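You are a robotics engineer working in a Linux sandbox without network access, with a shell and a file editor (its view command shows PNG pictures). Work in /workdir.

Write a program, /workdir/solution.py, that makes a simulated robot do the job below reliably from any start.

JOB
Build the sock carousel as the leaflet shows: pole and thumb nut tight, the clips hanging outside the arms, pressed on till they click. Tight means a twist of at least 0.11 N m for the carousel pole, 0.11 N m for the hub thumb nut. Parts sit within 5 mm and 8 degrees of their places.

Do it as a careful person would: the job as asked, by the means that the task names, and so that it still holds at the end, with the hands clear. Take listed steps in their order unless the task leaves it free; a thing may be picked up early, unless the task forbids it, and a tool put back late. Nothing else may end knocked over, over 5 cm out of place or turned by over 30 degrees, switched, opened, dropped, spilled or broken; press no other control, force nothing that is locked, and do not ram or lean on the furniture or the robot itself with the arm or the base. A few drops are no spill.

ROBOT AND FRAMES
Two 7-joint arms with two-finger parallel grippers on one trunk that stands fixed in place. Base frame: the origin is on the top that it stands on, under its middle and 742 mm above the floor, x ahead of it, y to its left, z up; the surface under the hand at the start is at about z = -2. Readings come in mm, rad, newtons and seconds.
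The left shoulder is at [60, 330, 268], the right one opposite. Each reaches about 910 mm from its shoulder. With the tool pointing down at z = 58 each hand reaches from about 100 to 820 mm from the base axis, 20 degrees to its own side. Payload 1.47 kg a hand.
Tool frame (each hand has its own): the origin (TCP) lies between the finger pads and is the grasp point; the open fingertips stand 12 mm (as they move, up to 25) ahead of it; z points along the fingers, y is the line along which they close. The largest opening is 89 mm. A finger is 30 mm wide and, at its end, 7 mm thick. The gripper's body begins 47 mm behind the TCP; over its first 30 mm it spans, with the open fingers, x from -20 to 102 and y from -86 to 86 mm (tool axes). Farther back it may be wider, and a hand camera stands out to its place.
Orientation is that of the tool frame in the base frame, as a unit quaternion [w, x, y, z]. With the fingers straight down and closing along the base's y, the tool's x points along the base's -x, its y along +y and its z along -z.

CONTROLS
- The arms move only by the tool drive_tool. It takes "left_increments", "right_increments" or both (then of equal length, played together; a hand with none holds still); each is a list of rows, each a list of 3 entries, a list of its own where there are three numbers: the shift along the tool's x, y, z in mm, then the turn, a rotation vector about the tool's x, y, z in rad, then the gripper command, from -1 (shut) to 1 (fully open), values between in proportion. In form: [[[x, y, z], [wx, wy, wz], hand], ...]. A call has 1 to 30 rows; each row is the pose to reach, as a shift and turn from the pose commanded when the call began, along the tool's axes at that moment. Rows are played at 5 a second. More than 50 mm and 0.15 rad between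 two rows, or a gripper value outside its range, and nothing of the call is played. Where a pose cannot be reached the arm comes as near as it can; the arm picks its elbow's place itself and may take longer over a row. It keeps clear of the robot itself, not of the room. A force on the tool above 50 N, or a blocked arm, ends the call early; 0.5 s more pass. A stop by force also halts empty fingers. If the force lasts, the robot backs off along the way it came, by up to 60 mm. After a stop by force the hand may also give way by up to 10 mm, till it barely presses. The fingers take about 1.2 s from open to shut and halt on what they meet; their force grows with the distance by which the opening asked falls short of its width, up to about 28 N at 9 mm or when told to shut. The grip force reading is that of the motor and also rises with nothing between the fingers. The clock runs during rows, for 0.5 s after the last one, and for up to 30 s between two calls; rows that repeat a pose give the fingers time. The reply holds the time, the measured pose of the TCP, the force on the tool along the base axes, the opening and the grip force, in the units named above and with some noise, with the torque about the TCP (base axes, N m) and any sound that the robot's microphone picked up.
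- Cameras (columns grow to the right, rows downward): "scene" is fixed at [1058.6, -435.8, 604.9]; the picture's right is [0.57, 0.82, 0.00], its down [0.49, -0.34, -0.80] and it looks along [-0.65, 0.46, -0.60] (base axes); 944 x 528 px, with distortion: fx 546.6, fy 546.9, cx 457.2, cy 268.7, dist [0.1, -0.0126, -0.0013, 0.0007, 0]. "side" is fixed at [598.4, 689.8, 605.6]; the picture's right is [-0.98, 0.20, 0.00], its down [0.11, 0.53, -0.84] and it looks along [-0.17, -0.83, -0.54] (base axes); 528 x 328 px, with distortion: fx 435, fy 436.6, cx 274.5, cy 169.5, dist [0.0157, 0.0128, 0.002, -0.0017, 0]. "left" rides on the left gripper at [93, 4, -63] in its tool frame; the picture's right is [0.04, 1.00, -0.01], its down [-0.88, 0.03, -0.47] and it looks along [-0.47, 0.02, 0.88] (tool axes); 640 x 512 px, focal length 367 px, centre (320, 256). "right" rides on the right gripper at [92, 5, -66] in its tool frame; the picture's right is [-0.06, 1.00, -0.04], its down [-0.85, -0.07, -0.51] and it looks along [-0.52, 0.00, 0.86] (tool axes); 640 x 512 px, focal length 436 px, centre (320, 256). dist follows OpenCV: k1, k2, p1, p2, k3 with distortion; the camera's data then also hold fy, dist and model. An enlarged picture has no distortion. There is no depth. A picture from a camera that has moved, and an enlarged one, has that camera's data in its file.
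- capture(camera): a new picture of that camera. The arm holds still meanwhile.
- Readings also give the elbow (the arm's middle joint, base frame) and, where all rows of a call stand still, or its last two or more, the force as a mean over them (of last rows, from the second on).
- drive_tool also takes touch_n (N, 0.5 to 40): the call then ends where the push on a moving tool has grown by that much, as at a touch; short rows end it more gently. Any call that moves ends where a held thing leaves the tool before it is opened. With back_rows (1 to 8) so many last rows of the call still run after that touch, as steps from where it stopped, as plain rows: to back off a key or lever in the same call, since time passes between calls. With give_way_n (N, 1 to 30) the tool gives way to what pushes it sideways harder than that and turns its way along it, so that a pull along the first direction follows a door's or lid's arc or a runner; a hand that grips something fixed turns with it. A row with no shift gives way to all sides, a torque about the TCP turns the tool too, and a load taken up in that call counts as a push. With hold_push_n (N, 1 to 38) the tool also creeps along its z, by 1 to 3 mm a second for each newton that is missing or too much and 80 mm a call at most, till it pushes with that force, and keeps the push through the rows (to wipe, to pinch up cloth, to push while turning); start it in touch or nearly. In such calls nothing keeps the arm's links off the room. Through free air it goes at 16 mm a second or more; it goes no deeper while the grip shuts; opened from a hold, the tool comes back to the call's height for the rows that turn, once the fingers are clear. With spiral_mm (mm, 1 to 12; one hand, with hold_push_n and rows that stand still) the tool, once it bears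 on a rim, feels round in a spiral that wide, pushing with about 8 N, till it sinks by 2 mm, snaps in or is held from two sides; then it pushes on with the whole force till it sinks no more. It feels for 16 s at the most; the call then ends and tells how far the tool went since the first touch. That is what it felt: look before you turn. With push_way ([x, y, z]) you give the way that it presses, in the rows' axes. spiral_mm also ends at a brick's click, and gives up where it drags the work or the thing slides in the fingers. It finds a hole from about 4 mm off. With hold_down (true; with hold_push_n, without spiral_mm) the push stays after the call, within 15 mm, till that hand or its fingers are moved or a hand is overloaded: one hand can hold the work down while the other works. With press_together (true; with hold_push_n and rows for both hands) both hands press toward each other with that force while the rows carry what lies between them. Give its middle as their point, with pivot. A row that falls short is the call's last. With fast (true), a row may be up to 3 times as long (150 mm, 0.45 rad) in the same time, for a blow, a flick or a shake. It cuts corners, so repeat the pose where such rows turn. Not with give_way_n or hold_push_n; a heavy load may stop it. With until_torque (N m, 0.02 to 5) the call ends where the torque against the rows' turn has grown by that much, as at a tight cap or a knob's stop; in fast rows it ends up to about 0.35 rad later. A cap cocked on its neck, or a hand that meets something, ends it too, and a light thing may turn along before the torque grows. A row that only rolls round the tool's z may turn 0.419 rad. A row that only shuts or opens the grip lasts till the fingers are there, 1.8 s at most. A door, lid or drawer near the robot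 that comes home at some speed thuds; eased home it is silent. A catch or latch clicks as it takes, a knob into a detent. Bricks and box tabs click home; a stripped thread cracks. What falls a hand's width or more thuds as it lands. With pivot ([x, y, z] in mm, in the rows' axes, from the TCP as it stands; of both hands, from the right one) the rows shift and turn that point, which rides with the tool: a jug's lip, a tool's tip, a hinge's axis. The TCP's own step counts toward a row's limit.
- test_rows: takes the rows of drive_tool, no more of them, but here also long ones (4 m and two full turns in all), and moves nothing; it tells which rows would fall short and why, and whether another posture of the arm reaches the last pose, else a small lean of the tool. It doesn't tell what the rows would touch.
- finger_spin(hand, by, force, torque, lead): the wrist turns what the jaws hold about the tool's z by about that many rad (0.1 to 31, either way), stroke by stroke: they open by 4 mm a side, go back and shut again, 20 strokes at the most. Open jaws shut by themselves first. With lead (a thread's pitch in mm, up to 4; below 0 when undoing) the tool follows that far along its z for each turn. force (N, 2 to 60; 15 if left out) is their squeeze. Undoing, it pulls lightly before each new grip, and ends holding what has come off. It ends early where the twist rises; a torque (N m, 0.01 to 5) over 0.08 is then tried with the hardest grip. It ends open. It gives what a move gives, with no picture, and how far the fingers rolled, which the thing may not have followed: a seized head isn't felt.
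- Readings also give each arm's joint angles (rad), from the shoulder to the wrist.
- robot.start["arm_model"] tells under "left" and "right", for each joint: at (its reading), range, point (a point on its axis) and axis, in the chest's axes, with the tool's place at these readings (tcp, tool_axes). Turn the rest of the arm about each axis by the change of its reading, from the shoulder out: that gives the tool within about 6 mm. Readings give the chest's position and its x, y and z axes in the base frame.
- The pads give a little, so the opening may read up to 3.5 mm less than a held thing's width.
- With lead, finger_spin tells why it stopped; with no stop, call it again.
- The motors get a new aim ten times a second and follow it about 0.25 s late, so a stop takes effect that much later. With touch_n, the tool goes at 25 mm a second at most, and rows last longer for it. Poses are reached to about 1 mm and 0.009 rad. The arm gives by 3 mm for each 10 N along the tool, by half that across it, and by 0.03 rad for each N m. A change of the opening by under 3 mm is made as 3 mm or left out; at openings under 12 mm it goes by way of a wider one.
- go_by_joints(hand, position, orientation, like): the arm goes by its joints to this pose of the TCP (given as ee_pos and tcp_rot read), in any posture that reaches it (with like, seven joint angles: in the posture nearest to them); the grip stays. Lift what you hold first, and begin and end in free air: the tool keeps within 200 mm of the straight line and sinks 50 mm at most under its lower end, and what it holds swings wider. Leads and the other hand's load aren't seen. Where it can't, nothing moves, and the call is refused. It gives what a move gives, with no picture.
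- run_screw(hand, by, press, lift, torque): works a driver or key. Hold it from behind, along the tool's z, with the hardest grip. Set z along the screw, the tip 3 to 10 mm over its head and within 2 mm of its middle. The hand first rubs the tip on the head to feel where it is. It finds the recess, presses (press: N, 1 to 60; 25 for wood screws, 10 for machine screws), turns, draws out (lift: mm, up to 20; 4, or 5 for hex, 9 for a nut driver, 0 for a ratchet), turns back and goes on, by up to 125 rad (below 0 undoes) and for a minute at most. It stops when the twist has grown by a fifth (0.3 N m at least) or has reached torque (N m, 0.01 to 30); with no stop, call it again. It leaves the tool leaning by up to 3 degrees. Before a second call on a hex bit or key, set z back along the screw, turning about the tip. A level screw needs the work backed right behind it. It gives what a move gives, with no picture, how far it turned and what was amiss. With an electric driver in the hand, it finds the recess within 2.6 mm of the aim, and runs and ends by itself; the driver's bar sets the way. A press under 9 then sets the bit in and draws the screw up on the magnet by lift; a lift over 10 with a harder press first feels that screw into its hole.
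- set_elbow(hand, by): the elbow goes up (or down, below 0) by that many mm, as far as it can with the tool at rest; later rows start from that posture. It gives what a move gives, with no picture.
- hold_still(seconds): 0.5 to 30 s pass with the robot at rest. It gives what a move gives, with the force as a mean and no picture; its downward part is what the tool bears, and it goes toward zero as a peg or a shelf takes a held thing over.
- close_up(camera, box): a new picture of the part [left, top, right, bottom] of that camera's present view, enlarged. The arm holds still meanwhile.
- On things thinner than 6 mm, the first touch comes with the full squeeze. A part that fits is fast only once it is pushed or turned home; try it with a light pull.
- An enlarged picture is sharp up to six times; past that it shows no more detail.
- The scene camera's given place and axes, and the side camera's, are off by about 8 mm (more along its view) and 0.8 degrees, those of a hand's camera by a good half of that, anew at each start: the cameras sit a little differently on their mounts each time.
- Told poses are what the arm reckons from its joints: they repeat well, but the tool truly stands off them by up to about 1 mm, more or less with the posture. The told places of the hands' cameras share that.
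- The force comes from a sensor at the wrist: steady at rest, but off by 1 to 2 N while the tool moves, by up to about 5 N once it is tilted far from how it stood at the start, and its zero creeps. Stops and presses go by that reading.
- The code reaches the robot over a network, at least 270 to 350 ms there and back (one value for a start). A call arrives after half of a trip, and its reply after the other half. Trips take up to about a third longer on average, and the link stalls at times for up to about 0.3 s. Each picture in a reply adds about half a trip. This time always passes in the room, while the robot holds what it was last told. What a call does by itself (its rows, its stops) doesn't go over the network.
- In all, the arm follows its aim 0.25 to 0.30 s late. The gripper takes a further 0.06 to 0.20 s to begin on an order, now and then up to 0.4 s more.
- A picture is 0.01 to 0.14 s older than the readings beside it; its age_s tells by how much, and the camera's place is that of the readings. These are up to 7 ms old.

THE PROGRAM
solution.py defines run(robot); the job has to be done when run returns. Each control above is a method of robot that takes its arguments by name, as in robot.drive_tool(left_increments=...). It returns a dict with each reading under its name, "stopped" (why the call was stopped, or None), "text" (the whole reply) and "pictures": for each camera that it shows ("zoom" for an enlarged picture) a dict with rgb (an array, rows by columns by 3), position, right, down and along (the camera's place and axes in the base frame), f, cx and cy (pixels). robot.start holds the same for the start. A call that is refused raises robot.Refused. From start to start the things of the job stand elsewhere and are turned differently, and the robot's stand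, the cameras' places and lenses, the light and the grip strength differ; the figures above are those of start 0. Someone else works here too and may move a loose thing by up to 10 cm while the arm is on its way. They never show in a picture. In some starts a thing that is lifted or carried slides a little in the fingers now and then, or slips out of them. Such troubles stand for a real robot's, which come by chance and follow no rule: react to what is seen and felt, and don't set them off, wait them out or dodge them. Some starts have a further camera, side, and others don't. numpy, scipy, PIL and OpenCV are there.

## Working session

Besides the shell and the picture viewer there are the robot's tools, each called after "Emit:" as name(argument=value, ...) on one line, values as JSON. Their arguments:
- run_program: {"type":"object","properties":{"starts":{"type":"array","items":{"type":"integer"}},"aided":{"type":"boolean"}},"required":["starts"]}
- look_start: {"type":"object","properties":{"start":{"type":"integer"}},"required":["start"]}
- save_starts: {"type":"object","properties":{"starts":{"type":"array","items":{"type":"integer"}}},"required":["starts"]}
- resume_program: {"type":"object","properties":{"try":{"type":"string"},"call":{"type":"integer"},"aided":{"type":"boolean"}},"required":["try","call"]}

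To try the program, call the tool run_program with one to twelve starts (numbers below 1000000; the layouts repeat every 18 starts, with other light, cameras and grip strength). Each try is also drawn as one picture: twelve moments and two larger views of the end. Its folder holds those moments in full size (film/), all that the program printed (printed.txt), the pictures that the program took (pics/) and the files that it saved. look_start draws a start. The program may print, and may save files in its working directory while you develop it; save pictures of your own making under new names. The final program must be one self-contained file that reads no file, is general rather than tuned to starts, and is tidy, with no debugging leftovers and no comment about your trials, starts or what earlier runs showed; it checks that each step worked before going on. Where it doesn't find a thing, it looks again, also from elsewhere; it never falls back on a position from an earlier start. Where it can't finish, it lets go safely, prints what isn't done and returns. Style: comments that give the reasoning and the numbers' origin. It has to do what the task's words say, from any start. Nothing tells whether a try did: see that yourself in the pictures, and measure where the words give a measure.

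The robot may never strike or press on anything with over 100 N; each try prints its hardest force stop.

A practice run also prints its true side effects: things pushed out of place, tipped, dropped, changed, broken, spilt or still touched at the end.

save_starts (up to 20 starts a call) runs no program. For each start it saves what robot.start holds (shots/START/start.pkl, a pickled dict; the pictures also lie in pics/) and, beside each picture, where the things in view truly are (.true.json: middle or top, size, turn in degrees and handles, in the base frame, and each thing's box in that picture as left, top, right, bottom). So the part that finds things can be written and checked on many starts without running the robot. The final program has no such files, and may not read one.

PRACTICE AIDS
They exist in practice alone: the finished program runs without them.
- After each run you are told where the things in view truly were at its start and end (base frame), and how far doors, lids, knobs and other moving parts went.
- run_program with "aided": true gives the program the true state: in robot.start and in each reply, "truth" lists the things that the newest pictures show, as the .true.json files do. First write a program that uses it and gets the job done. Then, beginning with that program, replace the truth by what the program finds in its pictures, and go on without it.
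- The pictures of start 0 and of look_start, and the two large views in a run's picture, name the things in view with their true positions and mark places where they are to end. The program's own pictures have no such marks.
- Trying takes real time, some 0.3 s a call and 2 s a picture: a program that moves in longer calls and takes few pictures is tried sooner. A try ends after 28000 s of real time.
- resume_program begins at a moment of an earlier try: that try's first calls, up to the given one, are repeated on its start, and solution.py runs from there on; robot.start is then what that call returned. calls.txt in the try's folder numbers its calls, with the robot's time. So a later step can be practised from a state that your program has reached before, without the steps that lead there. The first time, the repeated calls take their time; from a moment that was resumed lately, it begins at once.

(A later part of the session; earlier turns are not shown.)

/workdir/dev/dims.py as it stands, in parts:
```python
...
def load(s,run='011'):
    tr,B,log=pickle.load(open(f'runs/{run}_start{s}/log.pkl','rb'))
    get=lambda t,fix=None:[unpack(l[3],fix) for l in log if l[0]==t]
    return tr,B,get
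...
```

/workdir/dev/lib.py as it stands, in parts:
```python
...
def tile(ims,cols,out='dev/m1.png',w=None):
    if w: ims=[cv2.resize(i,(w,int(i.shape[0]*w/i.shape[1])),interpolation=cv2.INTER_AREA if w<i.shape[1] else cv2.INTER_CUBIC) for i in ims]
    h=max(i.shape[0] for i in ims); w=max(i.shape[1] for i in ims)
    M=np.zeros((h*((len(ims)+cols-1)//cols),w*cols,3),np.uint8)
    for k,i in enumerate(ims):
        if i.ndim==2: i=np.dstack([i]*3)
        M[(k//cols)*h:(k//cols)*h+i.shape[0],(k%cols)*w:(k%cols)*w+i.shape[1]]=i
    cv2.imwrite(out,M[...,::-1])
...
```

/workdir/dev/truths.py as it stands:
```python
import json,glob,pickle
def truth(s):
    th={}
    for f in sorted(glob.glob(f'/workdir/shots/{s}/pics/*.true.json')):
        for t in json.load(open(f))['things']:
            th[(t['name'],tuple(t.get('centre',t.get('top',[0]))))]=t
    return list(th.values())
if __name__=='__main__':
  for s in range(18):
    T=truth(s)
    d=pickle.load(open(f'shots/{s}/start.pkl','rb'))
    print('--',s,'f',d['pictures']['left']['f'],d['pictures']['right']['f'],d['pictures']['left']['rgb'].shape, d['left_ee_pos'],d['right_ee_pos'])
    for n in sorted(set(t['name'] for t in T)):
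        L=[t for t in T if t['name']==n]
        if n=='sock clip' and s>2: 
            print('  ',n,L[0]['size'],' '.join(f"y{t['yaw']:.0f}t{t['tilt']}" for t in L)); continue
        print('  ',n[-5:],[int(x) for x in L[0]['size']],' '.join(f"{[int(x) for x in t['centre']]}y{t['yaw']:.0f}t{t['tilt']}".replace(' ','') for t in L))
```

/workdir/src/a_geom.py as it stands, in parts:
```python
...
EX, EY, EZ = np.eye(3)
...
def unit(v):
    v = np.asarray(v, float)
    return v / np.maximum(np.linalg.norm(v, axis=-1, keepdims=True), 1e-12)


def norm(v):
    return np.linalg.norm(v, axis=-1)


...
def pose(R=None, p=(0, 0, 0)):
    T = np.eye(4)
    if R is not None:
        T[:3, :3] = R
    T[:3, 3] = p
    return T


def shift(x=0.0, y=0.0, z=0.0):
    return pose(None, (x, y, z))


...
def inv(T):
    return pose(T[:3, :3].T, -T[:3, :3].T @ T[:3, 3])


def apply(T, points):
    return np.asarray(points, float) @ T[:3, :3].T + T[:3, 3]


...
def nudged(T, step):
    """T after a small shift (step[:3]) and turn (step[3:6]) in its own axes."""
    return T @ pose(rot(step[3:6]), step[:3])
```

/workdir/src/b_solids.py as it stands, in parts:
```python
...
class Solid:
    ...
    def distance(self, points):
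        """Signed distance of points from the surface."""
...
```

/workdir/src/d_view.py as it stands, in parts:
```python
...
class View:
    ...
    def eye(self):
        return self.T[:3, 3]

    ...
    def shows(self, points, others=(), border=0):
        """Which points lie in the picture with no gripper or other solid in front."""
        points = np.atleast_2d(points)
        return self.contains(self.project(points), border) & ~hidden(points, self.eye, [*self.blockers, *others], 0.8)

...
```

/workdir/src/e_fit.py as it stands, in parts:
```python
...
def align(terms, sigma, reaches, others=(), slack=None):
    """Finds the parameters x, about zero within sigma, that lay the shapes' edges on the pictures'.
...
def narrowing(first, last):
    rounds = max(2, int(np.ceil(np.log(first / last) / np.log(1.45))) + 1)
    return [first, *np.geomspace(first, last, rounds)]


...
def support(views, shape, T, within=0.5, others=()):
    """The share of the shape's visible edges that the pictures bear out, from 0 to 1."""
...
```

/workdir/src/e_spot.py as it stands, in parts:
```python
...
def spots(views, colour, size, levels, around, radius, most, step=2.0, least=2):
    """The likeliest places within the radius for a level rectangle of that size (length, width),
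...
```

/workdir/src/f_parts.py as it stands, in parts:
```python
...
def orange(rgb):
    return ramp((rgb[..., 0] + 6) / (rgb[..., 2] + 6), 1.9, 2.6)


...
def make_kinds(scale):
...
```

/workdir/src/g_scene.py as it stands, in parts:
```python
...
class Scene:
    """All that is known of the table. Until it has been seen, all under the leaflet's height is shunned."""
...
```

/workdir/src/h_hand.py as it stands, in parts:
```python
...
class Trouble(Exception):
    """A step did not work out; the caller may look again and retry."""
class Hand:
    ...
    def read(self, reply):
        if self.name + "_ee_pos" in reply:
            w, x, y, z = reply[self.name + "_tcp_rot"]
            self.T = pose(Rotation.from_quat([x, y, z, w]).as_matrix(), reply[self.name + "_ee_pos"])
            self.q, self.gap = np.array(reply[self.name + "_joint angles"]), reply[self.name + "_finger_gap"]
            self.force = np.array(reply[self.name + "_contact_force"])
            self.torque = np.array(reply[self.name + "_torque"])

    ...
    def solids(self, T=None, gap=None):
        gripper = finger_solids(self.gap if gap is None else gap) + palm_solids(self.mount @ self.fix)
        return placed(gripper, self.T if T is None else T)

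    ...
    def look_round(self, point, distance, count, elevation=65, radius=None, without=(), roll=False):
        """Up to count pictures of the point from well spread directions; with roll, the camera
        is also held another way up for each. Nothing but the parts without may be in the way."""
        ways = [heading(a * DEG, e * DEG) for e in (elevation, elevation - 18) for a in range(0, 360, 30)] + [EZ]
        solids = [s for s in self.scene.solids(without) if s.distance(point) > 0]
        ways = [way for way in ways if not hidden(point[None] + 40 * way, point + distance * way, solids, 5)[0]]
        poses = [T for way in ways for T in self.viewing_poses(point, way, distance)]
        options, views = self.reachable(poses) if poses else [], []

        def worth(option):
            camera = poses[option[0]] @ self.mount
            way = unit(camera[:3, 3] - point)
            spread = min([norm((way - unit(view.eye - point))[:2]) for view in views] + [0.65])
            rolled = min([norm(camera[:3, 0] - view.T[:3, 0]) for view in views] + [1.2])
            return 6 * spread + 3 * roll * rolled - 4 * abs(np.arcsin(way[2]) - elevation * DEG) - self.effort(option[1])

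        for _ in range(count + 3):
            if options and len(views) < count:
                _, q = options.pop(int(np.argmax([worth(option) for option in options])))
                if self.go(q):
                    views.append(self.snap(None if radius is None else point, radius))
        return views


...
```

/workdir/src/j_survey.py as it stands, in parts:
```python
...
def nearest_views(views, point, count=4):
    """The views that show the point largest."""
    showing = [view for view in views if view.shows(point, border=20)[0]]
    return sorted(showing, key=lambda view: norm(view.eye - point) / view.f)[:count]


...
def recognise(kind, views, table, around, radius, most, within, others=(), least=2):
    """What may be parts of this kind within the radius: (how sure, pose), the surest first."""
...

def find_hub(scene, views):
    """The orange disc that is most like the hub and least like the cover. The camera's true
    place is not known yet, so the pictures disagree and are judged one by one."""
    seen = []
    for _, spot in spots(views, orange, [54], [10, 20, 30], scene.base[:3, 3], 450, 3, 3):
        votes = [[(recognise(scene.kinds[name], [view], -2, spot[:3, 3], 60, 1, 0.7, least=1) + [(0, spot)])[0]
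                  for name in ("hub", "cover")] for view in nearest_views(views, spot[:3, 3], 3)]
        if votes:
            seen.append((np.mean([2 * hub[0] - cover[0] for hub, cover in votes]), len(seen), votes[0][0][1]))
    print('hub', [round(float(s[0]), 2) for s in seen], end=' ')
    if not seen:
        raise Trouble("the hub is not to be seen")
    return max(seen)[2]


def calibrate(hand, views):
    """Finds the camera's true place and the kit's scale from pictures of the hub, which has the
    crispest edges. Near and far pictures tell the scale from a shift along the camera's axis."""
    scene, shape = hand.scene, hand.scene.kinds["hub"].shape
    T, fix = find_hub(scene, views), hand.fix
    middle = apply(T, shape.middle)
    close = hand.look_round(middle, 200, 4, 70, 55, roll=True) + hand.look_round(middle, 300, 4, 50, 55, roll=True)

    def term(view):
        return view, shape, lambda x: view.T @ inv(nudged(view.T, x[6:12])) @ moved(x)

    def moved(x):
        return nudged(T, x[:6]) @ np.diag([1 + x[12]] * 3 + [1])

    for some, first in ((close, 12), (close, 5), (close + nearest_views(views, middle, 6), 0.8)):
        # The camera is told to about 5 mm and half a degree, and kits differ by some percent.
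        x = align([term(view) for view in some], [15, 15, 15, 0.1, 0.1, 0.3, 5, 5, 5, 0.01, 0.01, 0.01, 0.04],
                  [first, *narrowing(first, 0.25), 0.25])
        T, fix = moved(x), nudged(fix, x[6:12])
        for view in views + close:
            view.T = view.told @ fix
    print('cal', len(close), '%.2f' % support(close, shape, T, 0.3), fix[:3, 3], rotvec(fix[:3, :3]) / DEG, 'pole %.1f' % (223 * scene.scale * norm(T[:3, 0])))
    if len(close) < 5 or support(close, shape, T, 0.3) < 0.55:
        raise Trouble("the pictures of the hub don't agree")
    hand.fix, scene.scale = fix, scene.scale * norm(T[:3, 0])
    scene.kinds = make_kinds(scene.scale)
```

Emit:
run_program(starts=[37,38,39,40,41,43,44,46,47,49,50,51], aided=true)

```text
start 37: the program ran to its end; ended at 125 s after 63 calls; force stops 0; side effects: none; picture: runs/025_start37/film.png
truly, at the start (base frame, mm): arm hub middle [362.0, -226.0, 14.0], turned -77.0 degrees; hub cover middle [356.0, -327.0, 10.0], turned 125.0 degrees; carousel arm middle [210.0, -386.0, 8.0], turned 26.0 degrees; carousel arm middle [433.0, -395.0, 0.0], turned 8.0 degrees; carousel arm middle [168.0, -305.0, 10.0], turned 111.0 degrees; carousel arm middle [258.0, -242.0, 23.0], turned 174.0 degrees; carousel arm middle [250.0, -202.0, 23.0], turned -176.0 degrees; carousel arm middle [249.0, -174.0, 23.0], turned 179.0 degrees; carousel pole middle [703.0, -170.0, 20.0], turned 91.0 degrees; hub thumb nut middle [403.0, -123.0, 3.0], turned 165.0 degrees; sock clip middle [614.0, -321.0, 33.0], turned -89.0 degrees; sock clip middle [650.0, -321.0, 33.0], turned -89.0 degrees; sock clip middle [686.0, -320.0, 33.0], turned -89.0 degrees; sock clip middle [725.0, -332.0,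 32.0], turned -109.0 degrees; sock clip middle [766.0, -331.0, 32.0], turned -101.0 degrees; sock clip middle [795.0, -318.0, 33.0], turned -87.0 degrees
truly, at the end (base frame, mm): arm hub middle [362.0, -226.0, 14.0], turned -77.0 degrees; hub cover middle [356.0, -327.0, 10.0], turned 125.0 degrees; carousel arm middle [210.0, -386.0, 8.0], turned 26.0 degrees; carousel arm middle [433.0, -395.0, 0.0], turned 8.0 degrees; carousel arm middle [168.0, -305.0, 10.0], turned 111.0 degrees; carousel arm middle [258.0, -242.0, 23.0], turned 174.0 degrees; carousel arm middle [250.0, -202.0, 23.0], turned -176.0 degrees; carousel arm middle [249.0, -174.0, 23.0], turned 179.0 degrees; carousel pole middle [703.0, -170.0, 20.0], turned 91.0 degrees; hub thumb nut middle [403.0, -123.0, 3.0], turned 165.0 degrees; sock clip middle [614.0, -321.0, 33.0], turned -89.0 degrees; sock clip middle [650.0, -321.0, 33.0], turned -89.0 degrees; sock clip middle [686.0, -320.0, 33.0], turned -89.0 degrees; sock clip middle [725.0, -332.0, 32.0], turned -109.0 degrees; sock clip middle [766.0, -331.0, 32.0], turned -101.0 degrees; sock clip middle [795.0, -318.0, 33.0], turned -87.0 degrees
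hub [0.92, 0.48, 0.19] cal 8 0.95 [-2.25 -0.87  9.8 ] [-0.24  0.14 -0.05] pole 212.1
16 30 162 s

start 38: the program ran to its end; ended at 121 s after 63 calls; force stops 0; side effects: none; picture: runs/025_start38/film.png
truly, at the start (base frame, mm): arm hub middle [406.0, -392.0, 19.0], turned -126.0 degrees; hub cover middle [408.0, -255.0, 15.0], turned -14.0 degrees; carousel arm middle [357.0, -412.0, 15.0], turned 87.0 degrees; carousel arm middle [418.0, -196.0, 8.0], turned 178.0 degrees; carousel arm middle [281.0, -128.0, 8.0], turned -103.0 degrees; carousel arm middle [305.0, -294.0, 15.0], turned -97.0 degrees; carousel arm middle [299.0, -260.0, 29.0], turned -175.0 degrees; carousel arm middle [297.0, -228.0, 29.0], turned -3.0 degrees; carousel pole middle [762.0, -264.0, 26.0], turned 87.0 degrees; hub thumb nut middle [717.0, -332.0, 17.0], turned 152.0 degrees; sock clip middle [645.0, -411.0, 39.0], turned -90.0 degrees; sock clip middle [697.0, -412.0, 39.0], turned -93.0 degrees; sock clip middle [732.0, -423.0, 38.0], turned -84.0 degrees; sock clip middle [770.0, -416.0, 39.0], turned -93.0 degrees; sock clip middle [807.0, -418.0, 39.0], turned -93.0 degrees; sock clip middle [844.0, -420.0, 39.0], turned -93.0 degrees
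truly, at the end (base frame, mm): arm hub middle [406.0, -392.0, 19.0], turned -126.0 degrees; hub cover middle [408.0, -255.0, 15.0], turned -14.0 degrees; carousel arm middle [357.0, -412.0, 15.0], turned 87.0 degrees; carousel arm middle [418.0, -196.0, 8.0], turned 178.0 degrees; carousel arm middle [281.0, -128.0, 8.0], turned -103.0 degrees; carousel arm middle [305.0, -294.0, 15.0], turned -97.0 degrees; carousel arm middle [299.0, -260.0, 29.0], turned -175.0 degrees; carousel arm middle [297.0, -228.0, 29.0], turned -3.0 degrees; carousel pole middle [762.0, -264.0, 26.0], turned 87.0 degrees; hub thumb nut middle [717.0, -332.0, 17.0], turned 152.0 degrees; sock clip middle [645.0, -411.0, 39.0], turned -90.0 degrees; sock clip middle [697.0, -412.0, 39.0], turned -93.0 degrees; sock clip middle [732.0, -423.0, 38.0], turned -84.0 degrees; sock clip middle [770.0, -416.0, 39.0], turned -93.0 degrees; sock clip middle [807.0, -418.0, 39.0], turned -93.0 degrees; sock clip middle [844.0, -420.0, 39.0], turned -93.0 degrees
hub [0.86, 0.47, 0.41] cal 8 0.87 [ 3.05  0.75 -7.65] [0.25 0.25 0.02] pole 215.9
16 30 153 s

start 39: the program ran to its end; ended at 120 s after 63 calls; force stops 0; side effects: none; picture: runs/025_start39/film.png
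truly, at the start (base frame, mm): arm hub middle [394.0, -343.0, 11.0], turned 173.0 degrees; hub cover middle [412.0, -255.0, 7.0], turned 64.0 degrees; carousel arm middle [150.0, -277.0, -1.0], turned -85.0 degrees; carousel arm middle [256.0, -349.0, 19.0], turned -109.0 degrees; carousel arm middle [403.0, -403.0, 7.0], turned -179.0 degrees; carousel arm middle [269.0, -276.0, 21.0], turned 3.0 degrees; carousel arm middle [266.0, -236.0, 21.0], turned -177.0 degrees; carousel arm middle [265.0, -205.0, 21.0], turned -176.0 degrees; carousel pole middle [740.0, -179.0, 18.0], turned 93.0 degrees; hub thumb nut middle [587.0, -150.0, 9.0], turned -91.0 degrees; sock clip middle [641.0, -348.0, 31.0], turned -74.0 degrees; sock clip middle [671.0, -348.0, 31.0], turned -89.0 degrees; sock clip middle [730.0, -351.0, 30.0], turned -78.0 degrees; sock clip middle [767.0, -333.0, 32.0], turned -87.0 degrees; sock clip middle [803.0, -345.0, 31.0], turned -80.0 degrees; sock clip middle [833.0, -329.0, 32.0], turned -86.0 degrees
truly, at the end (base frame, mm): arm hub middle [394.0, -343.0, 11.0], turned 173.0 degrees; hub cover middle [412.0, -255.0, 7.0], turned 64.0 degrees; carousel arm middle [150.0, -277.0, -1.0], turned -85.0 degrees; carousel arm middle [256.0, -349.0, 19.0], turned -109.0 degrees; carousel arm middle [403.0, -403.0, 7.0], turned -179.0 degrees; carousel arm middle [269.0, -276.0, 21.0], turned 3.0 degrees; carousel arm middle [266.0, -236.0, 21.0], turned -177.0 degrees; carousel arm middle [265.0, -205.0, 21.0], turned -176.0 degrees; carousel pole middle [740.0, -179.0, 18.0], turned 93.0 degrees; hub thumb nut middle [587.0, -150.0, 9.0], turned -91.0 degrees; sock clip middle [641.0, -348.0, 31.0], turned -74.0 degrees; sock clip middle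 [671.0, -348.0, 31.0], turned -89.0 degrees; sock clip middle [730.0, -351.0, 30.0], turned -78.0 degrees; sock clip middle [767.0, -333.0, 32.0], turned -87.0 degrees; sock clip middle [803.0, -345.0, 31.0], turned -80.0 degrees; sock clip middle [833.0, -329.0, 32.0], turned -86.0 degrees
hub [0.46, 0.95, 0.23] cal 8 0.16 [-0.1  -0.78 -0.61] [-0.37  0.05  0.26] pole 217.5
the pictures of the hub don't agree
16 30 149 s

start 40: the program ran to its end; ended at 127 s after 63 calls; force stops 0; side effects: none; picture: runs/025_start40/film.png
truly, at the start (base frame, mm): arm hub middle [404.0, -275.0, 12.0], turned 55.0 degrees; hub cover middle [375.0, -171.0, 8.0], turned 140.0 degrees; carousel arm middle [324.0, -329.0, 8.0], turned -102.0 degrees; carousel arm middle [236.0, -290.0, 21.0], turned -164.0 degrees; carousel arm middle [269.0, -253.0, 21.0], turned -178.0 degrees; carousel arm middle [267.0, -215.0, 21.0], turned 3.0 degrees; carousel arm middle [279.0, -164.0, 21.0], turned -170.0 degrees; carousel arm middle [272.0, -145.0, 8.0], turned -116.0 degrees; carousel pole middle [710.0, -136.0, 17.0], turned -70.0 degrees; hub thumb nut middle [567.0, -105.0, 10.0], turned 166.0 degrees; sock clip middle [628.0, -301.0, 29.0], turned -111.0 degrees; sock clip middle [669.0, -298.0, 29.0], turned -86.0 degrees; sock clip middle [696.0, -282.0, 31.0], turned -88.0 degrees; sock clip middle [732.0, -281.0, 31.0], turned -88.0 degrees; sock clip middle [767.0, -280.0, 31.0], turned -88.0 degrees; sock clip middle [815.0, -278.0, 31.0], turned -73.0 degrees
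truly, at the end (base frame, mm): arm hub middle [404.0, -275.0, 12.0], turned 55.0 degrees; hub cover middle [375.0, -171.0, 8.0], turned 140.0 degrees; carousel arm middle [324.0, -329.0, 8.0], turned -102.0 degrees; carousel arm middle [236.0, -290.0, 21.0], turned -164.0 degrees; carousel arm middle [269.0, -253.0, 21.0], turned -178.0 degrees; carousel arm middle [267.0, -215.0, 21.0], turned 3.0 degrees; carousel arm middle [279.0, -164.0, 21.0], turned -170.0 degrees; carousel arm middle [272.0, -145.0, 8.0], turned -116.0 degrees; carousel pole middle [710.0, -136.0, 17.0], turned -70.0 degrees; hub thumb nut middle [567.0, -105.0, 10.0], turned 166.0 degrees; sock clip middle [628.0, -301.0, 29.0], turned -111.0 degrees; sock clip middle [669.0, -298.0, 29.0], turned -86.0 degrees; sock clip middle [696.0, -282.0, 31.0], turned -88.0 degrees; sock clip middle [732.0, -281.0, 31.0], turned -88.0 degrees; sock clip middle [767.0, -280.0, 31.0], turned -88.0 degrees; sock clip middle [815.0, -278.0, 31.0], turned -73.0 degrees
hub [0.36, -0.13, 0.17] cal 8 0.10 [-3.22 -0.7  -1.96] [0.15 0.64 0.26] pole 211.6
the pictures of the hub don't agree
16 30 162 s

start 41: the program ran to its end; ended at 94 s after 47 calls; force stops 0; side effects: none; picture: runs/025_start41/film.png
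truly, at the start (base frame, mm): arm hub middle [402.0, -331.0, 17.0], turned 1.0 degrees; hub cover middle [393.0, -222.0, 14.0], turned -162.0 degrees; carousel arm middle [276.0, -373.0, 26.0], turned -173.0 degrees; carousel arm middle [200.0, -303.0, 14.0], turned -85.0 degrees; carousel arm middle [148.0, -259.0, 10.0], turned 74.0 degrees; carousel arm middle [279.0, -280.0, 26.0], turned -4.0 degrees; carousel arm middle [282.0, -243.0, 26.0], turned -4.0 degrees; carousel arm middle [280.0, -183.0, 20.0], turned -141.0 degrees; carousel pole middle [731.0, -244.0, 24.0], turned 86.0 degrees; hub thumb nut middle [662.0, -304.0, 15.0], turned 54.0 degrees; sock clip middle [618.0, -392.0, 36.0], turned -112.0 degrees; sock clip middle [658.0, -401.0, 35.0], turned -73.0 degrees; sock clip middle [703.0, -389.0, 36.0], turned -94.0 degrees; sock clip middle [744.0, -405.0, 35.0], turned -80.0 degrees; sock clip middle [774.0, -393.0, 36.0], turned -94.0 degrees; sock clip middle [809.0, -395.0, 36.0], turned -94.0 degrees
truly, at the end (base frame, mm): arm hub middle [402.0, -331.0, 17.0], turned 1.0 degrees; hub cover middle [393.0, -222.0, 14.0], turned -162.0 degrees; carousel arm middle [276.0, -373.0, 26.0], turned -173.0 degrees; carousel arm middle [200.0, -303.0, 14.0], turned -85.0 degrees; carousel arm middle [148.0, -259.0, 10.0], turned 74.0 degrees; carousel arm middle [279.0, -280.0, 26.0], turned -4.0 degrees; carousel arm middle [282.0, -243.0, 26.0], turned -4.0 degrees; carousel arm middle [280.0, -183.0, 20.0], turned -141.0 degrees; carousel pole middle [731.0, -244.0, 24.0], turned 86.0 degrees; hub thumb nut middle [662.0, -304.0, 15.0], turned 54.0 degrees; sock clip middle [618.0, -392.0, 36.0], turned -112.0 degrees; sock clip middle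 [658.0, -401.0, 35.0], turned -73.0 degrees; sock clip middle [703.0, -389.0, 36.0], turned -94.0 degrees; sock clip middle [744.0, -405.0, 35.0], turned -80.0 degrees; sock clip middle [774.0, -393.0, 36.0], turned -94.0 degrees; sock clip middle [809.0, -395.0, 36.0], turned -94.0 degrees
hub [0.95, 0.2, 0.14] cal 0 0.00 [-0.32 -1.09  1.1 ] [-0.16  0.03 -0.13] pole 215.6
the pictures of the hub don't agree
16 22 125 s

start 43: the program ran to its end; ended at 118 s after 63 calls; force stops 0; side effects: none; picture: runs/025_start43/film.png
truly, at the start (base frame, mm): arm hub middle [582.0, -429.0, 14.0], turned 37.0 degrees; hub cover middle [484.0, -413.0, 10.0], turned 139.0 degrees; carousel arm middle [627.0, -533.0, 8.0], turned -132.0 degrees; carousel arm middle [557.0, -613.0, 10.0], turned 9.0 degrees; carousel arm middle [382.0, -529.0, 3.0], turned 81.0 degrees; carousel arm middle [497.0, -527.0, 23.0], turned -102.0 degrees; carousel arm middle [459.0, -521.0, 23.0], turned -100.0 degrees; carousel arm middle [426.0, -504.0, 23.0], turned -101.0 degrees; carousel pole middle [510.0, -59.0, 20.0], turned 170.0 degrees; hub thumb nut middle [562.0, -136.0, 11.0], turned 56.0 degrees; sock clip middle [651.0, -176.0, 33.0], turned -16.0 degrees; sock clip middle [649.0, -140.0, 33.0], turned -10.0 degrees; sock clip middle [655.0, -104.0, 33.0], turned -10.0 degrees; sock clip middle [672.0, -72.0, 32.0], turned -19.0 degrees; sock clip middle [686.0, -31.0, 31.0], turned -25.0 degrees; sock clip middle [678.0, 11.0, 33.0], turned -23.0 degrees
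truly, at the end (base frame, mm): arm hub middle [582.0, -429.0, 14.0], turned 37.0 degrees; hub cover middle [484.0, -413.0, 10.0], turned 139.0 degrees; carousel arm middle [627.0, -533.0, 8.0], turned -132.0 degrees; carousel arm middle [557.0, -613.0, 10.0], turned 9.0 degrees; carousel arm middle [382.0, -529.0, 3.0], turned 81.0 degrees; carousel arm middle [497.0, -527.0, 23.0], turned -102.0 degrees; carousel arm middle [459.0, -521.0, 23.0], turned -100.0 degrees; carousel arm middle [426.0, -504.0, 23.0], turned -101.0 degrees; carousel pole middle [510.0, -59.0, 20.0], turned 170.0 degrees; hub thumb nut middle [562.0, -136.0, 11.0], turned 56.0 degrees; sock clip middle [651.0, -176.0, 33.0], turned -16.0 degrees; sock clip middle [649.0, -140.0, 33.0], turned -10.0 degrees; sock clip middle [655.0, -104.0, 33.0], turned -10.0 degrees; sock clip middle [672.0, -72.0, 32.0], turned -19.0 degrees; sock clip middle [686.0, -31.0, 31.0], turned -25.0 degrees; sock clip middle [678.0, 11.0, 33.0], turned -23.0 degrees
hub [0.35, 0.89, 0.37] cal 8 0.95 [ 5.87 -2.03  0.03] [-0.01 -0.07  0.47] pole 214.9
16 30 147 s

start 44: the program ran to its end; ended at 95 s after 47 calls; force stops 0; side effects: none; picture: runs/025_start44/film.png
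truly, at the start (base frame, mm): arm hub middle [358.0, -399.0, 18.0], turned 94.0 degrees; hub cover middle [378.0, -267.0, 14.0], turned -109.0 degrees; carousel arm middle [281.0, -375.0, 27.0], turned -156.0 degrees; carousel arm middle [212.0, -137.0, 4.0], turned 103.0 degrees; carousel arm middle [226.0, -318.0, 26.0], turned 158.0 degrees; carousel arm middle [259.0, -289.0, 27.0], turned 176.0 degrees; carousel arm middle [253.0, -261.0, 27.0], turned 175.0 degrees; carousel arm middle [252.0, -217.0, 27.0], turned 176.0 degrees; carousel pole middle [701.0, -259.0, 25.0], turned 86.0 degrees; hub thumb nut middle [848.0, -428.0, 5.0], turned 164.0 degrees; sock clip middle [598.0, -413.0, 36.0], turned -91.0 degrees; sock clip middle [636.0, -402.0, 37.0], turned -94.0 degrees; sock clip middle [685.0, -407.0, 37.0], turned -91.0 degrees; sock clip middle [716.0, -418.0, 36.0], turned -89.0 degrees; sock clip middle [743.0, -410.0, 37.0], turned -94.0 degrees; sock clip middle [770.0, -420.0, 36.0], turned -94.0 degrees
truly, at the end (base frame, mm): arm hub middle [358.0, -399.0, 18.0], turned 94.0 degrees; hub cover middle [378.0, -267.0, 14.0], turned -109.0 degrees; carousel arm middle [281.0, -375.0, 27.0], turned -156.0 degrees; carousel arm middle [212.0, -137.0, 4.0], turned 103.0 degrees; carousel arm middle [226.0, -318.0, 26.0], turned 158.0 degrees; carousel arm middle [259.0, -289.0, 27.0], turned 176.0 degrees; carousel arm middle [253.0, -261.0, 27.0], turned 175.0 degrees; carousel arm middle [252.0, -217.0, 27.0], turned 176.0 degrees; carousel pole middle [701.0, -259.0, 25.0], turned 86.0 degrees; hub thumb nut middle [848.0, -428.0, 5.0], turned 164.0 degrees; sock clip middle [598.0, -413.0, 36.0], turned -91.0 degrees; sock clip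 middle [636.0, -402.0, 37.0], turned -94.0 degrees; sock clip middle [685.0, -407.0, 37.0], turned -91.0 degrees; sock clip middle [716.0, -418.0, 36.0], turned -89.0 degrees; sock clip middle [743.0, -410.0, 37.0], turned -94.0 degrees; sock clip middle [770.0, -420.0, 36.0], turned -94.0 degrees
hub [0.37, 0.81, 0.0] cal 0 0.00 [-0.82 -1.61 -1.77] [-0.05 -0.04  0.23] pole 217.6
the pictures of the hub don't agree
16 22 122 s

start 46: the program ran to its end; ended at 112 s after 64 calls; force stops 0; side effects: none; picture: runs/025_start46/film.png
truly, at the start (base frame, mm): arm hub middle [417.0, -365.0, 13.0], turned 68.0 degrees; hub cover middle [300.0, -265.0, 9.0], turned 177.0 degrees; carousel arm middle [190.0, -462.0, 16.0], turned 43.0 degrees; carousel arm middle [264.0, -507.0, 9.0], turned -41.0 degrees; carousel arm middle [342.0, -483.0, 9.0], turned -29.0 degrees; carousel arm middle [268.0, -407.0, 22.0], turned -125.0 degrees; carousel arm middle [242.0, -370.0, 22.0], turned 42.0 degrees; carousel arm middle [198.0, -351.0, 22.0], turned -124.0 degrees; carousel pole middle [479.0, 7.0, 20.0], turned 145.0 degrees; hub thumb nut middle [545.0, -27.0, 11.0], turned -124.0 degrees; sock clip middle [549.0, -155.0, 33.0], turned -35.0 degrees; sock clip middle [575.0, -134.0, 32.0], turned -27.0 degrees; sock clip middle [590.0, -95.0, 33.0], turned -35.0 degrees; sock clip middle [620.0, -65.0, 32.0], turned -19.0 degrees; sock clip middle [644.0, -30.0, 32.0], turned -37.0 degrees; sock clip middle [670.0, -6.0, 32.0], turned -26.0 degrees
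truly, at the end (base frame, mm): arm hub middle [417.0, -365.0, 13.0], turned 68.0 degrees; hub cover middle [300.0, -265.0, 9.0], turned 177.0 degrees; carousel arm middle [190.0, -462.0, 16.0], turned 43.0 degrees; carousel arm middle [264.0, -507.0, 9.0], turned -41.0 degrees; carousel arm middle [342.0, -483.0, 9.0], turned -29.0 degrees; carousel arm middle [268.0, -407.0, 22.0], turned -125.0 degrees; carousel arm middle [242.0, -370.0, 22.0], turned 42.0 degrees; carousel arm middle [198.0, -351.0, 22.0], turned -124.0 degrees; carousel pole middle [479.0, 7.0, 20.0], turned 145.0 degrees; hub thumb nut middle [545.0, -27.0, 11.0], turned -124.0 degrees; sock clip middle [549.0, -155.0, 33.0], turned -35.0 degrees; sock clip middle [575.0, -134.0, 32.0], turned -27.0 degrees; sock clip middle [590.0, -95.0, 33.0], turned -35.0 degrees; sock clip middle [620.0, -65.0, 32.0], turned -19.0 degrees; sock clip middle [644.0, -30.0, 32.0], turned -37.0 degrees; sock clip middle [670.0, -6.0, 32.0], turned -26.0 degrees
hub [0.37, 0.85, 0.25] cal 8 0.92 [0.55 4.16 4.1 ] [-0.03 -0.22  0.4 ] pole 212.8
16 30 141 s

start 47: the program ran to its end; ended at 123 s after 63 calls; force stops 0; side effects: none; picture: runs/025_start47/film.png
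truly, at the start (base frame, mm): arm hub middle [354.0, -402.0, 16.0], turned -1.0 degrees; hub cover middle [385.0, -260.0, 12.0], turned -111.0 degrees; carousel arm middle [165.0, -357.0, 16.0], turned -108.0 degrees; carousel arm middle [251.0, -421.0, 26.0], turned 175.0 degrees; carousel arm middle [242.0, -177.0, 5.0], turned -9.0 degrees; carousel arm middle [257.0, -315.0, 26.0], turned 174.0 degrees; carousel arm middle [262.0, -259.0, 26.0], turned 172.0 degrees; carousel arm middle [272.0, -221.0, 26.0], turned -179.0 degrees; carousel pole middle [730.0, -271.0, 23.0], turned 86.0 degrees; hub thumb nut middle [781.0, -224.0, 6.0], turned -53.0 degrees; sock clip middle [613.0, -430.0, 35.0], turned -110.0 degrees; sock clip middle [662.0, -420.0, 36.0], turned -94.0 degrees; sock clip middle [699.0, -422.0, 36.0], turned -94.0 degrees; sock clip middle [736.0, -425.0, 36.0], turned -92.0 degrees; sock clip middle [762.0, -440.0, 35.0], turned -104.0 degrees; sock clip middle [810.0, -430.0, 36.0], turned -94.0 degrees
truly, at the end (base frame, mm): arm hub middle [354.0, -402.0, 16.0], turned -1.0 degrees; hub cover middle [385.0, -260.0, 12.0], turned -111.0 degrees; carousel arm middle [165.0, -357.0, 16.0], turned -108.0 degrees; carousel arm middle [251.0, -421.0, 26.0], turned 175.0 degrees; carousel arm middle [242.0, -177.0, 5.0], turned -9.0 degrees; carousel arm middle [257.0, -315.0, 26.0], turned 174.0 degrees; carousel arm middle [262.0, -259.0, 26.0], turned 172.0 degrees; carousel arm middle [272.0, -221.0, 26.0], turned -179.0 degrees; carousel pole middle [730.0, -271.0, 23.0], turned 86.0 degrees; hub thumb nut middle [781.0, -224.0, 6.0], turned -53.0 degrees; sock clip middle [613.0, -430.0, 35.0], turned -110.0 degrees; sock clip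 middle [662.0, -420.0, 36.0], turned -94.0 degrees; sock clip middle [699.0, -422.0, 36.0], turned -94.0 degrees; sock clip middle [736.0, -425.0, 36.0], turned -92.0 degrees; sock clip middle [762.0, -440.0, 35.0], turned -104.0 degrees; sock clip middle [810.0, -430.0, 36.0], turned -94.0 degrees
hub [0.37, 0.8, 0.3] cal 8 0.85 [-1.44 -3.47 -1.34] [-0.03 -0.05  0.47] pole 217.1
16 30 156 s

start 49: the program ran to its end; ended at 120 s after 63 calls; force stops 0; side effects: none; picture: runs/025_start49/film.png
truly, at the start (base frame, mm): arm hub middle [372.0, -313.0, 15.0], turned -60.0 degrees; hub cover middle [374.0, -157.0, 11.0], turned 83.0 degrees; carousel arm middle [192.0, -238.0, 17.0], turned 177.0 degrees; carousel arm middle [176.0, -313.0, 9.0], turned -62.0 degrees; carousel arm middle [178.0, -140.0, 11.0], turned 104.0 degrees; carousel arm middle [278.0, -215.0, 24.0], turned 169.0 degrees; carousel arm middle [277.0, -179.0, 24.0], turned 170.0 degrees; carousel arm middle [271.0, -142.0, 24.0], turned 173.0 degrees; carousel pole middle [731.0, -146.0, 21.0], turned 90.0 degrees; hub thumb nut middle [905.0, -359.0, 2.0], turned -109.0 degrees; sock clip middle [646.0, -309.0, 34.0], turned -101.0 degrees; sock clip middle [682.0, -307.0, 34.0], turned -97.0 degrees; sock clip middle [722.0, -304.0, 34.0], turned -88.0 degrees; sock clip middle [752.0, -305.0, 34.0], turned -72.0 degrees; sock clip middle [782.0, -315.0, 32.0], turned -90.0 degrees; sock clip middle [835.0, -299.0, 35.0], turned -101.0 degrees
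truly, at the end (base frame, mm): arm hub middle [372.0, -313.0, 15.0], turned -60.0 degrees; hub cover middle [374.0, -157.0, 11.0], turned 83.0 degrees; carousel arm middle [192.0, -238.0, 17.0], turned 177.0 degrees; carousel arm middle [176.0, -313.0, 9.0], turned -62.0 degrees; carousel arm middle [178.0, -140.0, 11.0], turned 104.0 degrees; carousel arm middle [278.0, -215.0, 24.0], turned 169.0 degrees; carousel arm middle [277.0, -179.0, 24.0], turned 170.0 degrees; carousel arm middle [271.0, -142.0, 24.0], turned 173.0 degrees; carousel pole middle [731.0, -146.0, 21.0], turned 90.0 degrees; hub thumb nut middle [905.0, -359.0, 2.0], turned -109.0 degrees; sock clip middle [646.0, -309.0, 34.0], turned -101.0 degrees; sock clip middle [682.0, -307.0, 34.0], turned -97.0 degrees; sock clip middle [722.0, -304.0, 34.0], turned -88.0 degrees; sock clip middle [752.0, -305.0, 34.0], turned -72.0 degrees; sock clip middle [782.0, -315.0, 32.0], turned -90.0 degrees; sock clip middle [835.0, -299.0, 35.0], turned -101.0 degrees
hub [0.39, 0.79, 0.24] cal 8 0.89 [ 3.57 -2.34 -3.12] [ 0.43 -0.29  0.09] pole 215.2
16 30 144 s

start 50: the program ran to its end; ended at 88 s after 48 calls; force stops 0; side effects: none; picture: runs/025_start50/film.png
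truly, at the start (base frame, mm): arm hub middle [358.0, -320.0, 10.0], turned 164.0 degrees; hub cover middle [379.0, -233.0, 7.0], turned 117.0 degrees; carousel arm middle [199.0, -85.0, -1.0], turned 160.0 degrees; carousel arm middle [428.0, -400.0, 7.0], turned -20.0 degrees; carousel arm middle [267.0, -277.0, 20.0], turned -171.0 degrees; carousel arm middle [237.0, -223.0, 19.0], turned 169.0 degrees; carousel arm middle [264.0, -199.0, 20.0], turned 173.0 degrees; carousel arm middle [251.0, -155.0, 19.0], turned 175.0 degrees; carousel pole middle [730.0, -228.0, 17.0], turned 83.0 degrees; hub thumb nut middle [865.0, -383.0, -3.0], turned 111.0 degrees; sock clip middle [627.0, -371.0, 30.0], turned -109.0 degrees; sock clip middle [665.0, -373.0, 30.0], turned -100.0 degrees; sock clip middle [692.0, -376.0, 30.0], turned -97.0 degrees; sock clip middle [729.0, -381.0, 30.0], turned -97.0 degrees; sock clip middle [765.0, -385.0, 30.0], turned -97.0 degrees; sock clip middle [794.0, -405.0, 28.0], turned -94.0 degrees
truly, at the end (base frame, mm): arm hub middle [358.0, -320.0, 10.0], turned 164.0 degrees; hub cover middle [379.0, -233.0, 7.0], turned 117.0 degrees; carousel arm middle [199.0, -85.0, -1.0], turned 160.0 degrees; carousel arm middle [428.0, -400.0, 7.0], turned -20.0 degrees; carousel arm middle [267.0, -277.0, 20.0], turned -171.0 degrees; carousel arm middle [237.0, -223.0, 19.0], turned 169.0 degrees; carousel arm middle [264.0, -199.0, 20.0], turned 173.0 degrees; carousel arm middle [251.0, -155.0, 19.0], turned 175.0 degrees; carousel pole middle [730.0, -228.0, 17.0], turned 83.0 degrees; hub thumb nut middle [865.0, -383.0, -3.0], turned 111.0 degrees; sock clip middle [627.0, -371.0, 30.0], turned -109.0 degrees; sock clip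 middle [665.0, -373.0, 30.0], turned -100.0 degrees; sock clip middle [692.0, -376.0, 30.0], turned -97.0 degrees; sock clip middle [729.0, -381.0, 30.0], turned -97.0 degrees; sock clip middle [765.0, -385.0, 30.0], turned -97.0 degrees; sock clip middle [794.0, -405.0, 28.0], turned -94.0 degrees
hub [0.96, 0.43, 0.17] cal 0 0.00 [-0.64 -2.42 -4.21] [-0.28 -0.    0.14] pole 217.0
the pictures of the hub don't agree
16 22 119 s

start 51: the program ran to its end; ended at 119 s after 63 calls; force stops 0; side effects: none; picture: runs/025_start51/film.png
truly, at the start (base frame, mm): arm hub middle [389.0, -232.0, 14.0], turned 123.0 degrees; hub cover middle [391.0, -95.0, 10.0], turned -10.0 degrees; carousel arm middle [263.0, -231.0, 23.0], turned -161.0 degrees; carousel arm middle [292.0, -67.0, 10.0], turned 14.0 degrees; carousel arm middle [172.0, -73.0, 3.0], turned -171.0 degrees; carousel arm middle [276.0, -195.0, 24.0], turned -165.0 degrees; carousel arm middle [267.0, -141.0, 24.0], turned -173.0 degrees; carousel arm middle [252.0, -100.0, 24.0], turned 12.0 degrees; carousel pole middle [720.0, -4.0, 21.0], turned 103.0 degrees; hub thumb nut middle [699.0, 44.0, 3.0], turned -54.0 degrees; sock clip middle [661.0, -177.0, 34.0], turned -77.0 degrees; sock clip middle [699.0, -186.0, 33.0], turned -86.0 degrees; sock clip middle [734.0, -171.0, 33.0], turned -84.0 degrees; sock clip middle [772.0, -152.0, 34.0], turned -77.0 degrees; sock clip middle [805.0, -153.0, 33.0], turned -75.0 degrees; sock clip middle [840.0, -155.0, 32.0], turned -91.0 degrees
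truly, at the end (base frame, mm): arm hub middle [389.0, -232.0, 14.0], turned 123.0 degrees; hub cover middle [391.0, -95.0, 10.0], turned -10.0 degrees; carousel arm middle [263.0, -231.0, 23.0], turned -161.0 degrees; carousel arm middle [292.0, -67.0, 10.0], turned 14.0 degrees; carousel arm middle [172.0, -73.0, 3.0], turned -171.0 degrees; carousel arm middle [276.0, -195.0, 24.0], turned -165.0 degrees; carousel arm middle [267.0, -141.0, 24.0], turned -173.0 degrees; carousel arm middle [252.0, -100.0, 24.0], turned 12.0 degrees; carousel pole middle [720.0, -4.0, 21.0], turned 103.0 degrees; hub thumb nut middle [699.0, 44.0, 3.0], turned -54.0 degrees; sock clip middle [661.0, -177.0, 34.0], turned -77.0 degrees; sock clip middle [699.0, -186.0, 33.0], turned -86.0 degrees; sock clip middle [734.0, -171.0, 33.0], turned -84.0 degrees; sock clip middle [772.0, -152.0, 34.0], turned -77.0 degrees; sock clip middle [805.0, -153.0, 33.0], turned -75.0 degrees; sock clip middle [840.0, -155.0, 32.0], turned -91.0 degrees
hub [0.36, 0.8, 0.35] cal 8 0.91 [-3.75 -0.39  1.89] [-0.36 -0.01 -0.11] pole 221.2
16 30 150 s
```

```bash
cd /workdir && cat > dev/t_cal.py <<'E'
from dims import *
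ims=[]
for s in (39,40):
    tr,B,get=load(s,'025'); V=get('survey',np.eye(4))+get('over',np.eye(4)); C=get('cal',np.eye(4))
    h=[t for t in tr if t['name']=='arm hub'][0]
    print(h['centre'],[(round(float(a),2),T[:3,3]) for a,T in spots(V,orange,[54],[10,20,30],B['base'][:3,3],450,3,3)],B['white'])
    v=nearest_views(V,np.array(h['centre']),1)[0]
    ims+=[v.rgb,np.uint8(255*orange(v.rgb/v.white)),C[0].rgb,C[5].rgb]
tile(ims,4,w=420)
E
python3 dev/t_cal.py
```

```text
[394.0, -343.0, 11.0] [(0.58, array([ 419., -257.,   10.])), (0.54, array([ 398., -344.,   20.])), (0.44, array([935., 115.,  20.]))] [1.   1.01 0.98]
[404.0, -275.0, 12.0] [(0.53, array([ 401., -274.,   10.])), (0.52, array([ 380., -172.,   10.])), (0.37, array([932., 119.,  10.]))] [1.1  0.97 0.93]
```

View /workdir/dev/m1.png

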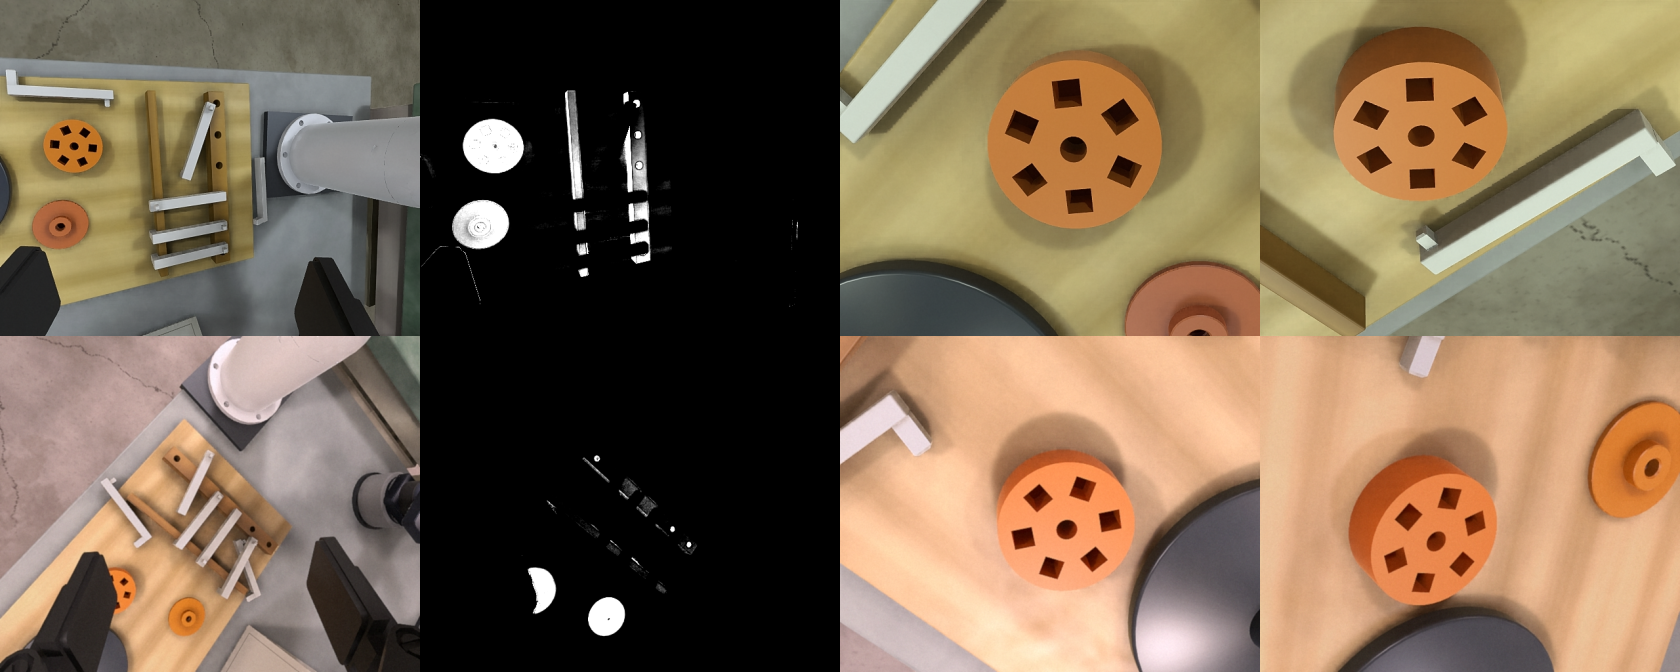

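```bash
cd /workdir && python3 - <<'E'
p='src/j_survey.py'; s=open(p).read()
a=s.index('def find_hub')
s=s[:a]+'''def find_hub(scene, views):
    """The orange disc that is most like the hub and least like the cover. The camera's true
    place is not known yet, so the pictures disagree and are judged one by one."""
    def likeness(name, view, point):
        return (recognise(scene.kinds[name], [view], -2, point, 50, 1, 0.7, least=1) + [[0]])[0][0]

    def vote(point):
        return max([2 * likeness("hub", view, point) - likeness("cover", view, point)
                    for view in nearest_views(views, point)] + [0])

    discs = spots(views, orange, [54], [10, 20, 30], scene.base[:3, 3], 450, 3, 3)
    if not discs:
        raise Trouble("the hub is not to be seen")
    return max((T[:3, 3] for _, T in discs), key=vote)


def calibrate(hand, views):
    """Finds the camera's true place and the kit's scale from pictures of the hub, which has the
    crispest edges. Near and far pictures tell the scale from a shift along the camera's axis."""
    scene, kind = hand.scene, hand.scene.kinds["hub"]
    point, top = find_hub(scene, views), 2 * kind.shape.middle
    close = hand.look_round(point, 200, 4, 70, 55, roll=True) + hand.look_round(point, 300, 4, 50, 55, roll=True)
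    alone = [(sure, view, T) for view in close for sure, T in recognise(kind, [view], -2, point, 50, 1, 0.5, least=1)[:1]]
    if len(alone) < 5:
        raise Trouble("the hub can't be seen from all round")
    # The camera is told to about 5 mm and half a degree.
    doubt = np.array([5, 5, 5, 0.01, 0.01, 0.01])

    def misses(x):
        """How far each picture's line of sight to the hub passes the point x[6:], with the camera moved by x[:6]."""
        return np.concatenate([0.3 * x[:6] / doubt] + [
            np.cross(unit(apply(inv(view.T) @ T, top)), apply(inv(nudged(view.T, x[:6])), x[6:])) for _, view, T in alone])

    def moved(x):
        return nudged(T, x[6:12]) @ np.diag([1 + x[12]] * 3 + [1])

    def term(view):
        return view, kind.shape, lambda x: view.T @ inv(nudged(view.T, x[:6])) @ moved(x)

    def move_cameras(x):
        for view in views + close:
            view.T = nudged(view.T, x[:6])

    x = least_squares(misses, np.append(np.zeros(6), point), loss="soft_l1", x_scale=np.append(doubt, [5] * 3)).x
    T = pose(max(alone, key=lambda entry: entry[0])[2][:3, :3], x[6:]) @ shift(*-top)
    move_cameras(x)
    for some, first in ((close, 3), (close + nearest_views(views, point, 6), 0.8)):
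        x = align([term(view) for view in some], [*doubt, 5, 5, 5, 0.1, 0.1, 0.1, 0.04], narrowing(first, 0.25) + [0.25])
        T = moved(x)
        move_cameras(x)
    fix = inv(close[0].told) @ close[0].T
    note('cal', len(close), support(close, kind.shape, T, 0.3), fix[:3, 3], 'pole', 223 * scene.scale * norm(T[:3, 0]))
    if support(close, kind.shape, T, 0.3) < 0.55:
        raise Trouble("the pictures of the hub don't agree")
    hand.fix, scene.scale = fix, scene.scale * norm(T[:3, 0])
    scene.kinds = make_kinds(scene.scale)


'''
s=s.replace("showing = [view for view in views if view.shows(point, border=20)[0]]","showing = [view for view in views if view.shows(point + 15 * np.array([EX, EY, -EX, -EY]), border=5).all()]")
open(p,'w').write(s)
p='src/h_hand.py'; s=open(p).read()
s=s.replace("solids = [s for s in self.scene.solids(without) if s.distance(point) > 0]","solids = [s for s in self.scene.solids(without) if s.distance(point) > 20]")
open(p,'w').write(s)
E
cat > dev/note.py <<'E'
def note(*a):
    def f(x):
        if isinstance(x,(float,np.floating)): return '%.2f'%x if abs(x)<10 else '%.1f'%x
        if isinstance(x,np.ndarray): return '['+' '.join('%.1f'%v for v in x.ravel())+']'
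        if isinstance(x,(list,tuple)): return '('+' '.join(f(v) for v in x)+')'
        return str(x)
    NOTE(' '.join(f(x) for x in a))
NOTE=print
E
echo 'exec(open("/workdir/dev/note.py").read())' >> dev/lib.py
cat > dev/t_cal.py <<'E'
from dims import *
for s in map(int,sys.argv[1:]):
    run='024' if s==36 else '025'
    tr,B,get=load(s,run); V=get('survey',np.eye(4))+get('over',np.eye(4)); C=get('cal',np.eye(4))
    h=np.array([t for t in tr if t['name']=='arm hub'][0]['centre'])
    if len(C)!=8: C=nearest_views(get('survey',np.eye(4))+get('over',np.eye(4)),h,10)
    sc=Scene(); sc.kinds=make_kinds(.97); sc.base=B['base']; L=[C[:4],C[4:]]
    class H: scene=sc; fix=np.eye(4); look_round=staticmethod(lambda *a,**k: L.pop())
    print(s,[max(t['size']) for t in tr if 'pole' in t['name']],find_hub(sc,V)-h,end=' ')
    calibrate(H,V); pickle.dump((H.fix,sc.scale),open(f'dev/fix{s}.pkl','wb'))
E
export OMP_NUM_THREADS=1; python3 dev/t_cal.py 36 37 38 39 40 41 43 > /tmp/a & python3 dev/t_cal.py 44 46 47 49 50 51 >/tmp/b; wait; cat /tmp/a /tmp/b
```

```text
36 [217.0] [0. 5. 2.] cal 10 0.31 [-2.1 4.5 6.7] pole 220.3
44 [209.0] [ 2. -4. -8.] cal 10 0.53 [-5.2 -0.7 1.8] pole 211.0Traceback (most recent call last):
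  File "/workdir/dev/t_cal.py", line 10, in <module>
    calibrate(H,V); pickle.dump((H.fix,sc.scale),open(f'dev/fix{s}.pkl','wb'))
    ~~~~~~~~~^^^^^
  File "/workdir/src/j_survey.py", line 129, in calibrate
    raise Trouble("the pictures of the hub don't agree")
lib.Trouble: the pictures of the hub don't agree
Traceback (most recent call last):
  File "/workdir/dev/t_cal.py", line 10, in <module>
    calibrate(H,V); pickle.dump((H.fix,sc.scale),open(f'dev/fix{s}.pkl','wb'))
    ~~~~~~~~~^^^^^
  File "/workdir/src/j_survey.py", line 129, in calibrate
    raise Trouble("the pictures of the hub don't agree")
lib.Trouble: the pictures of the hub don't agree
```

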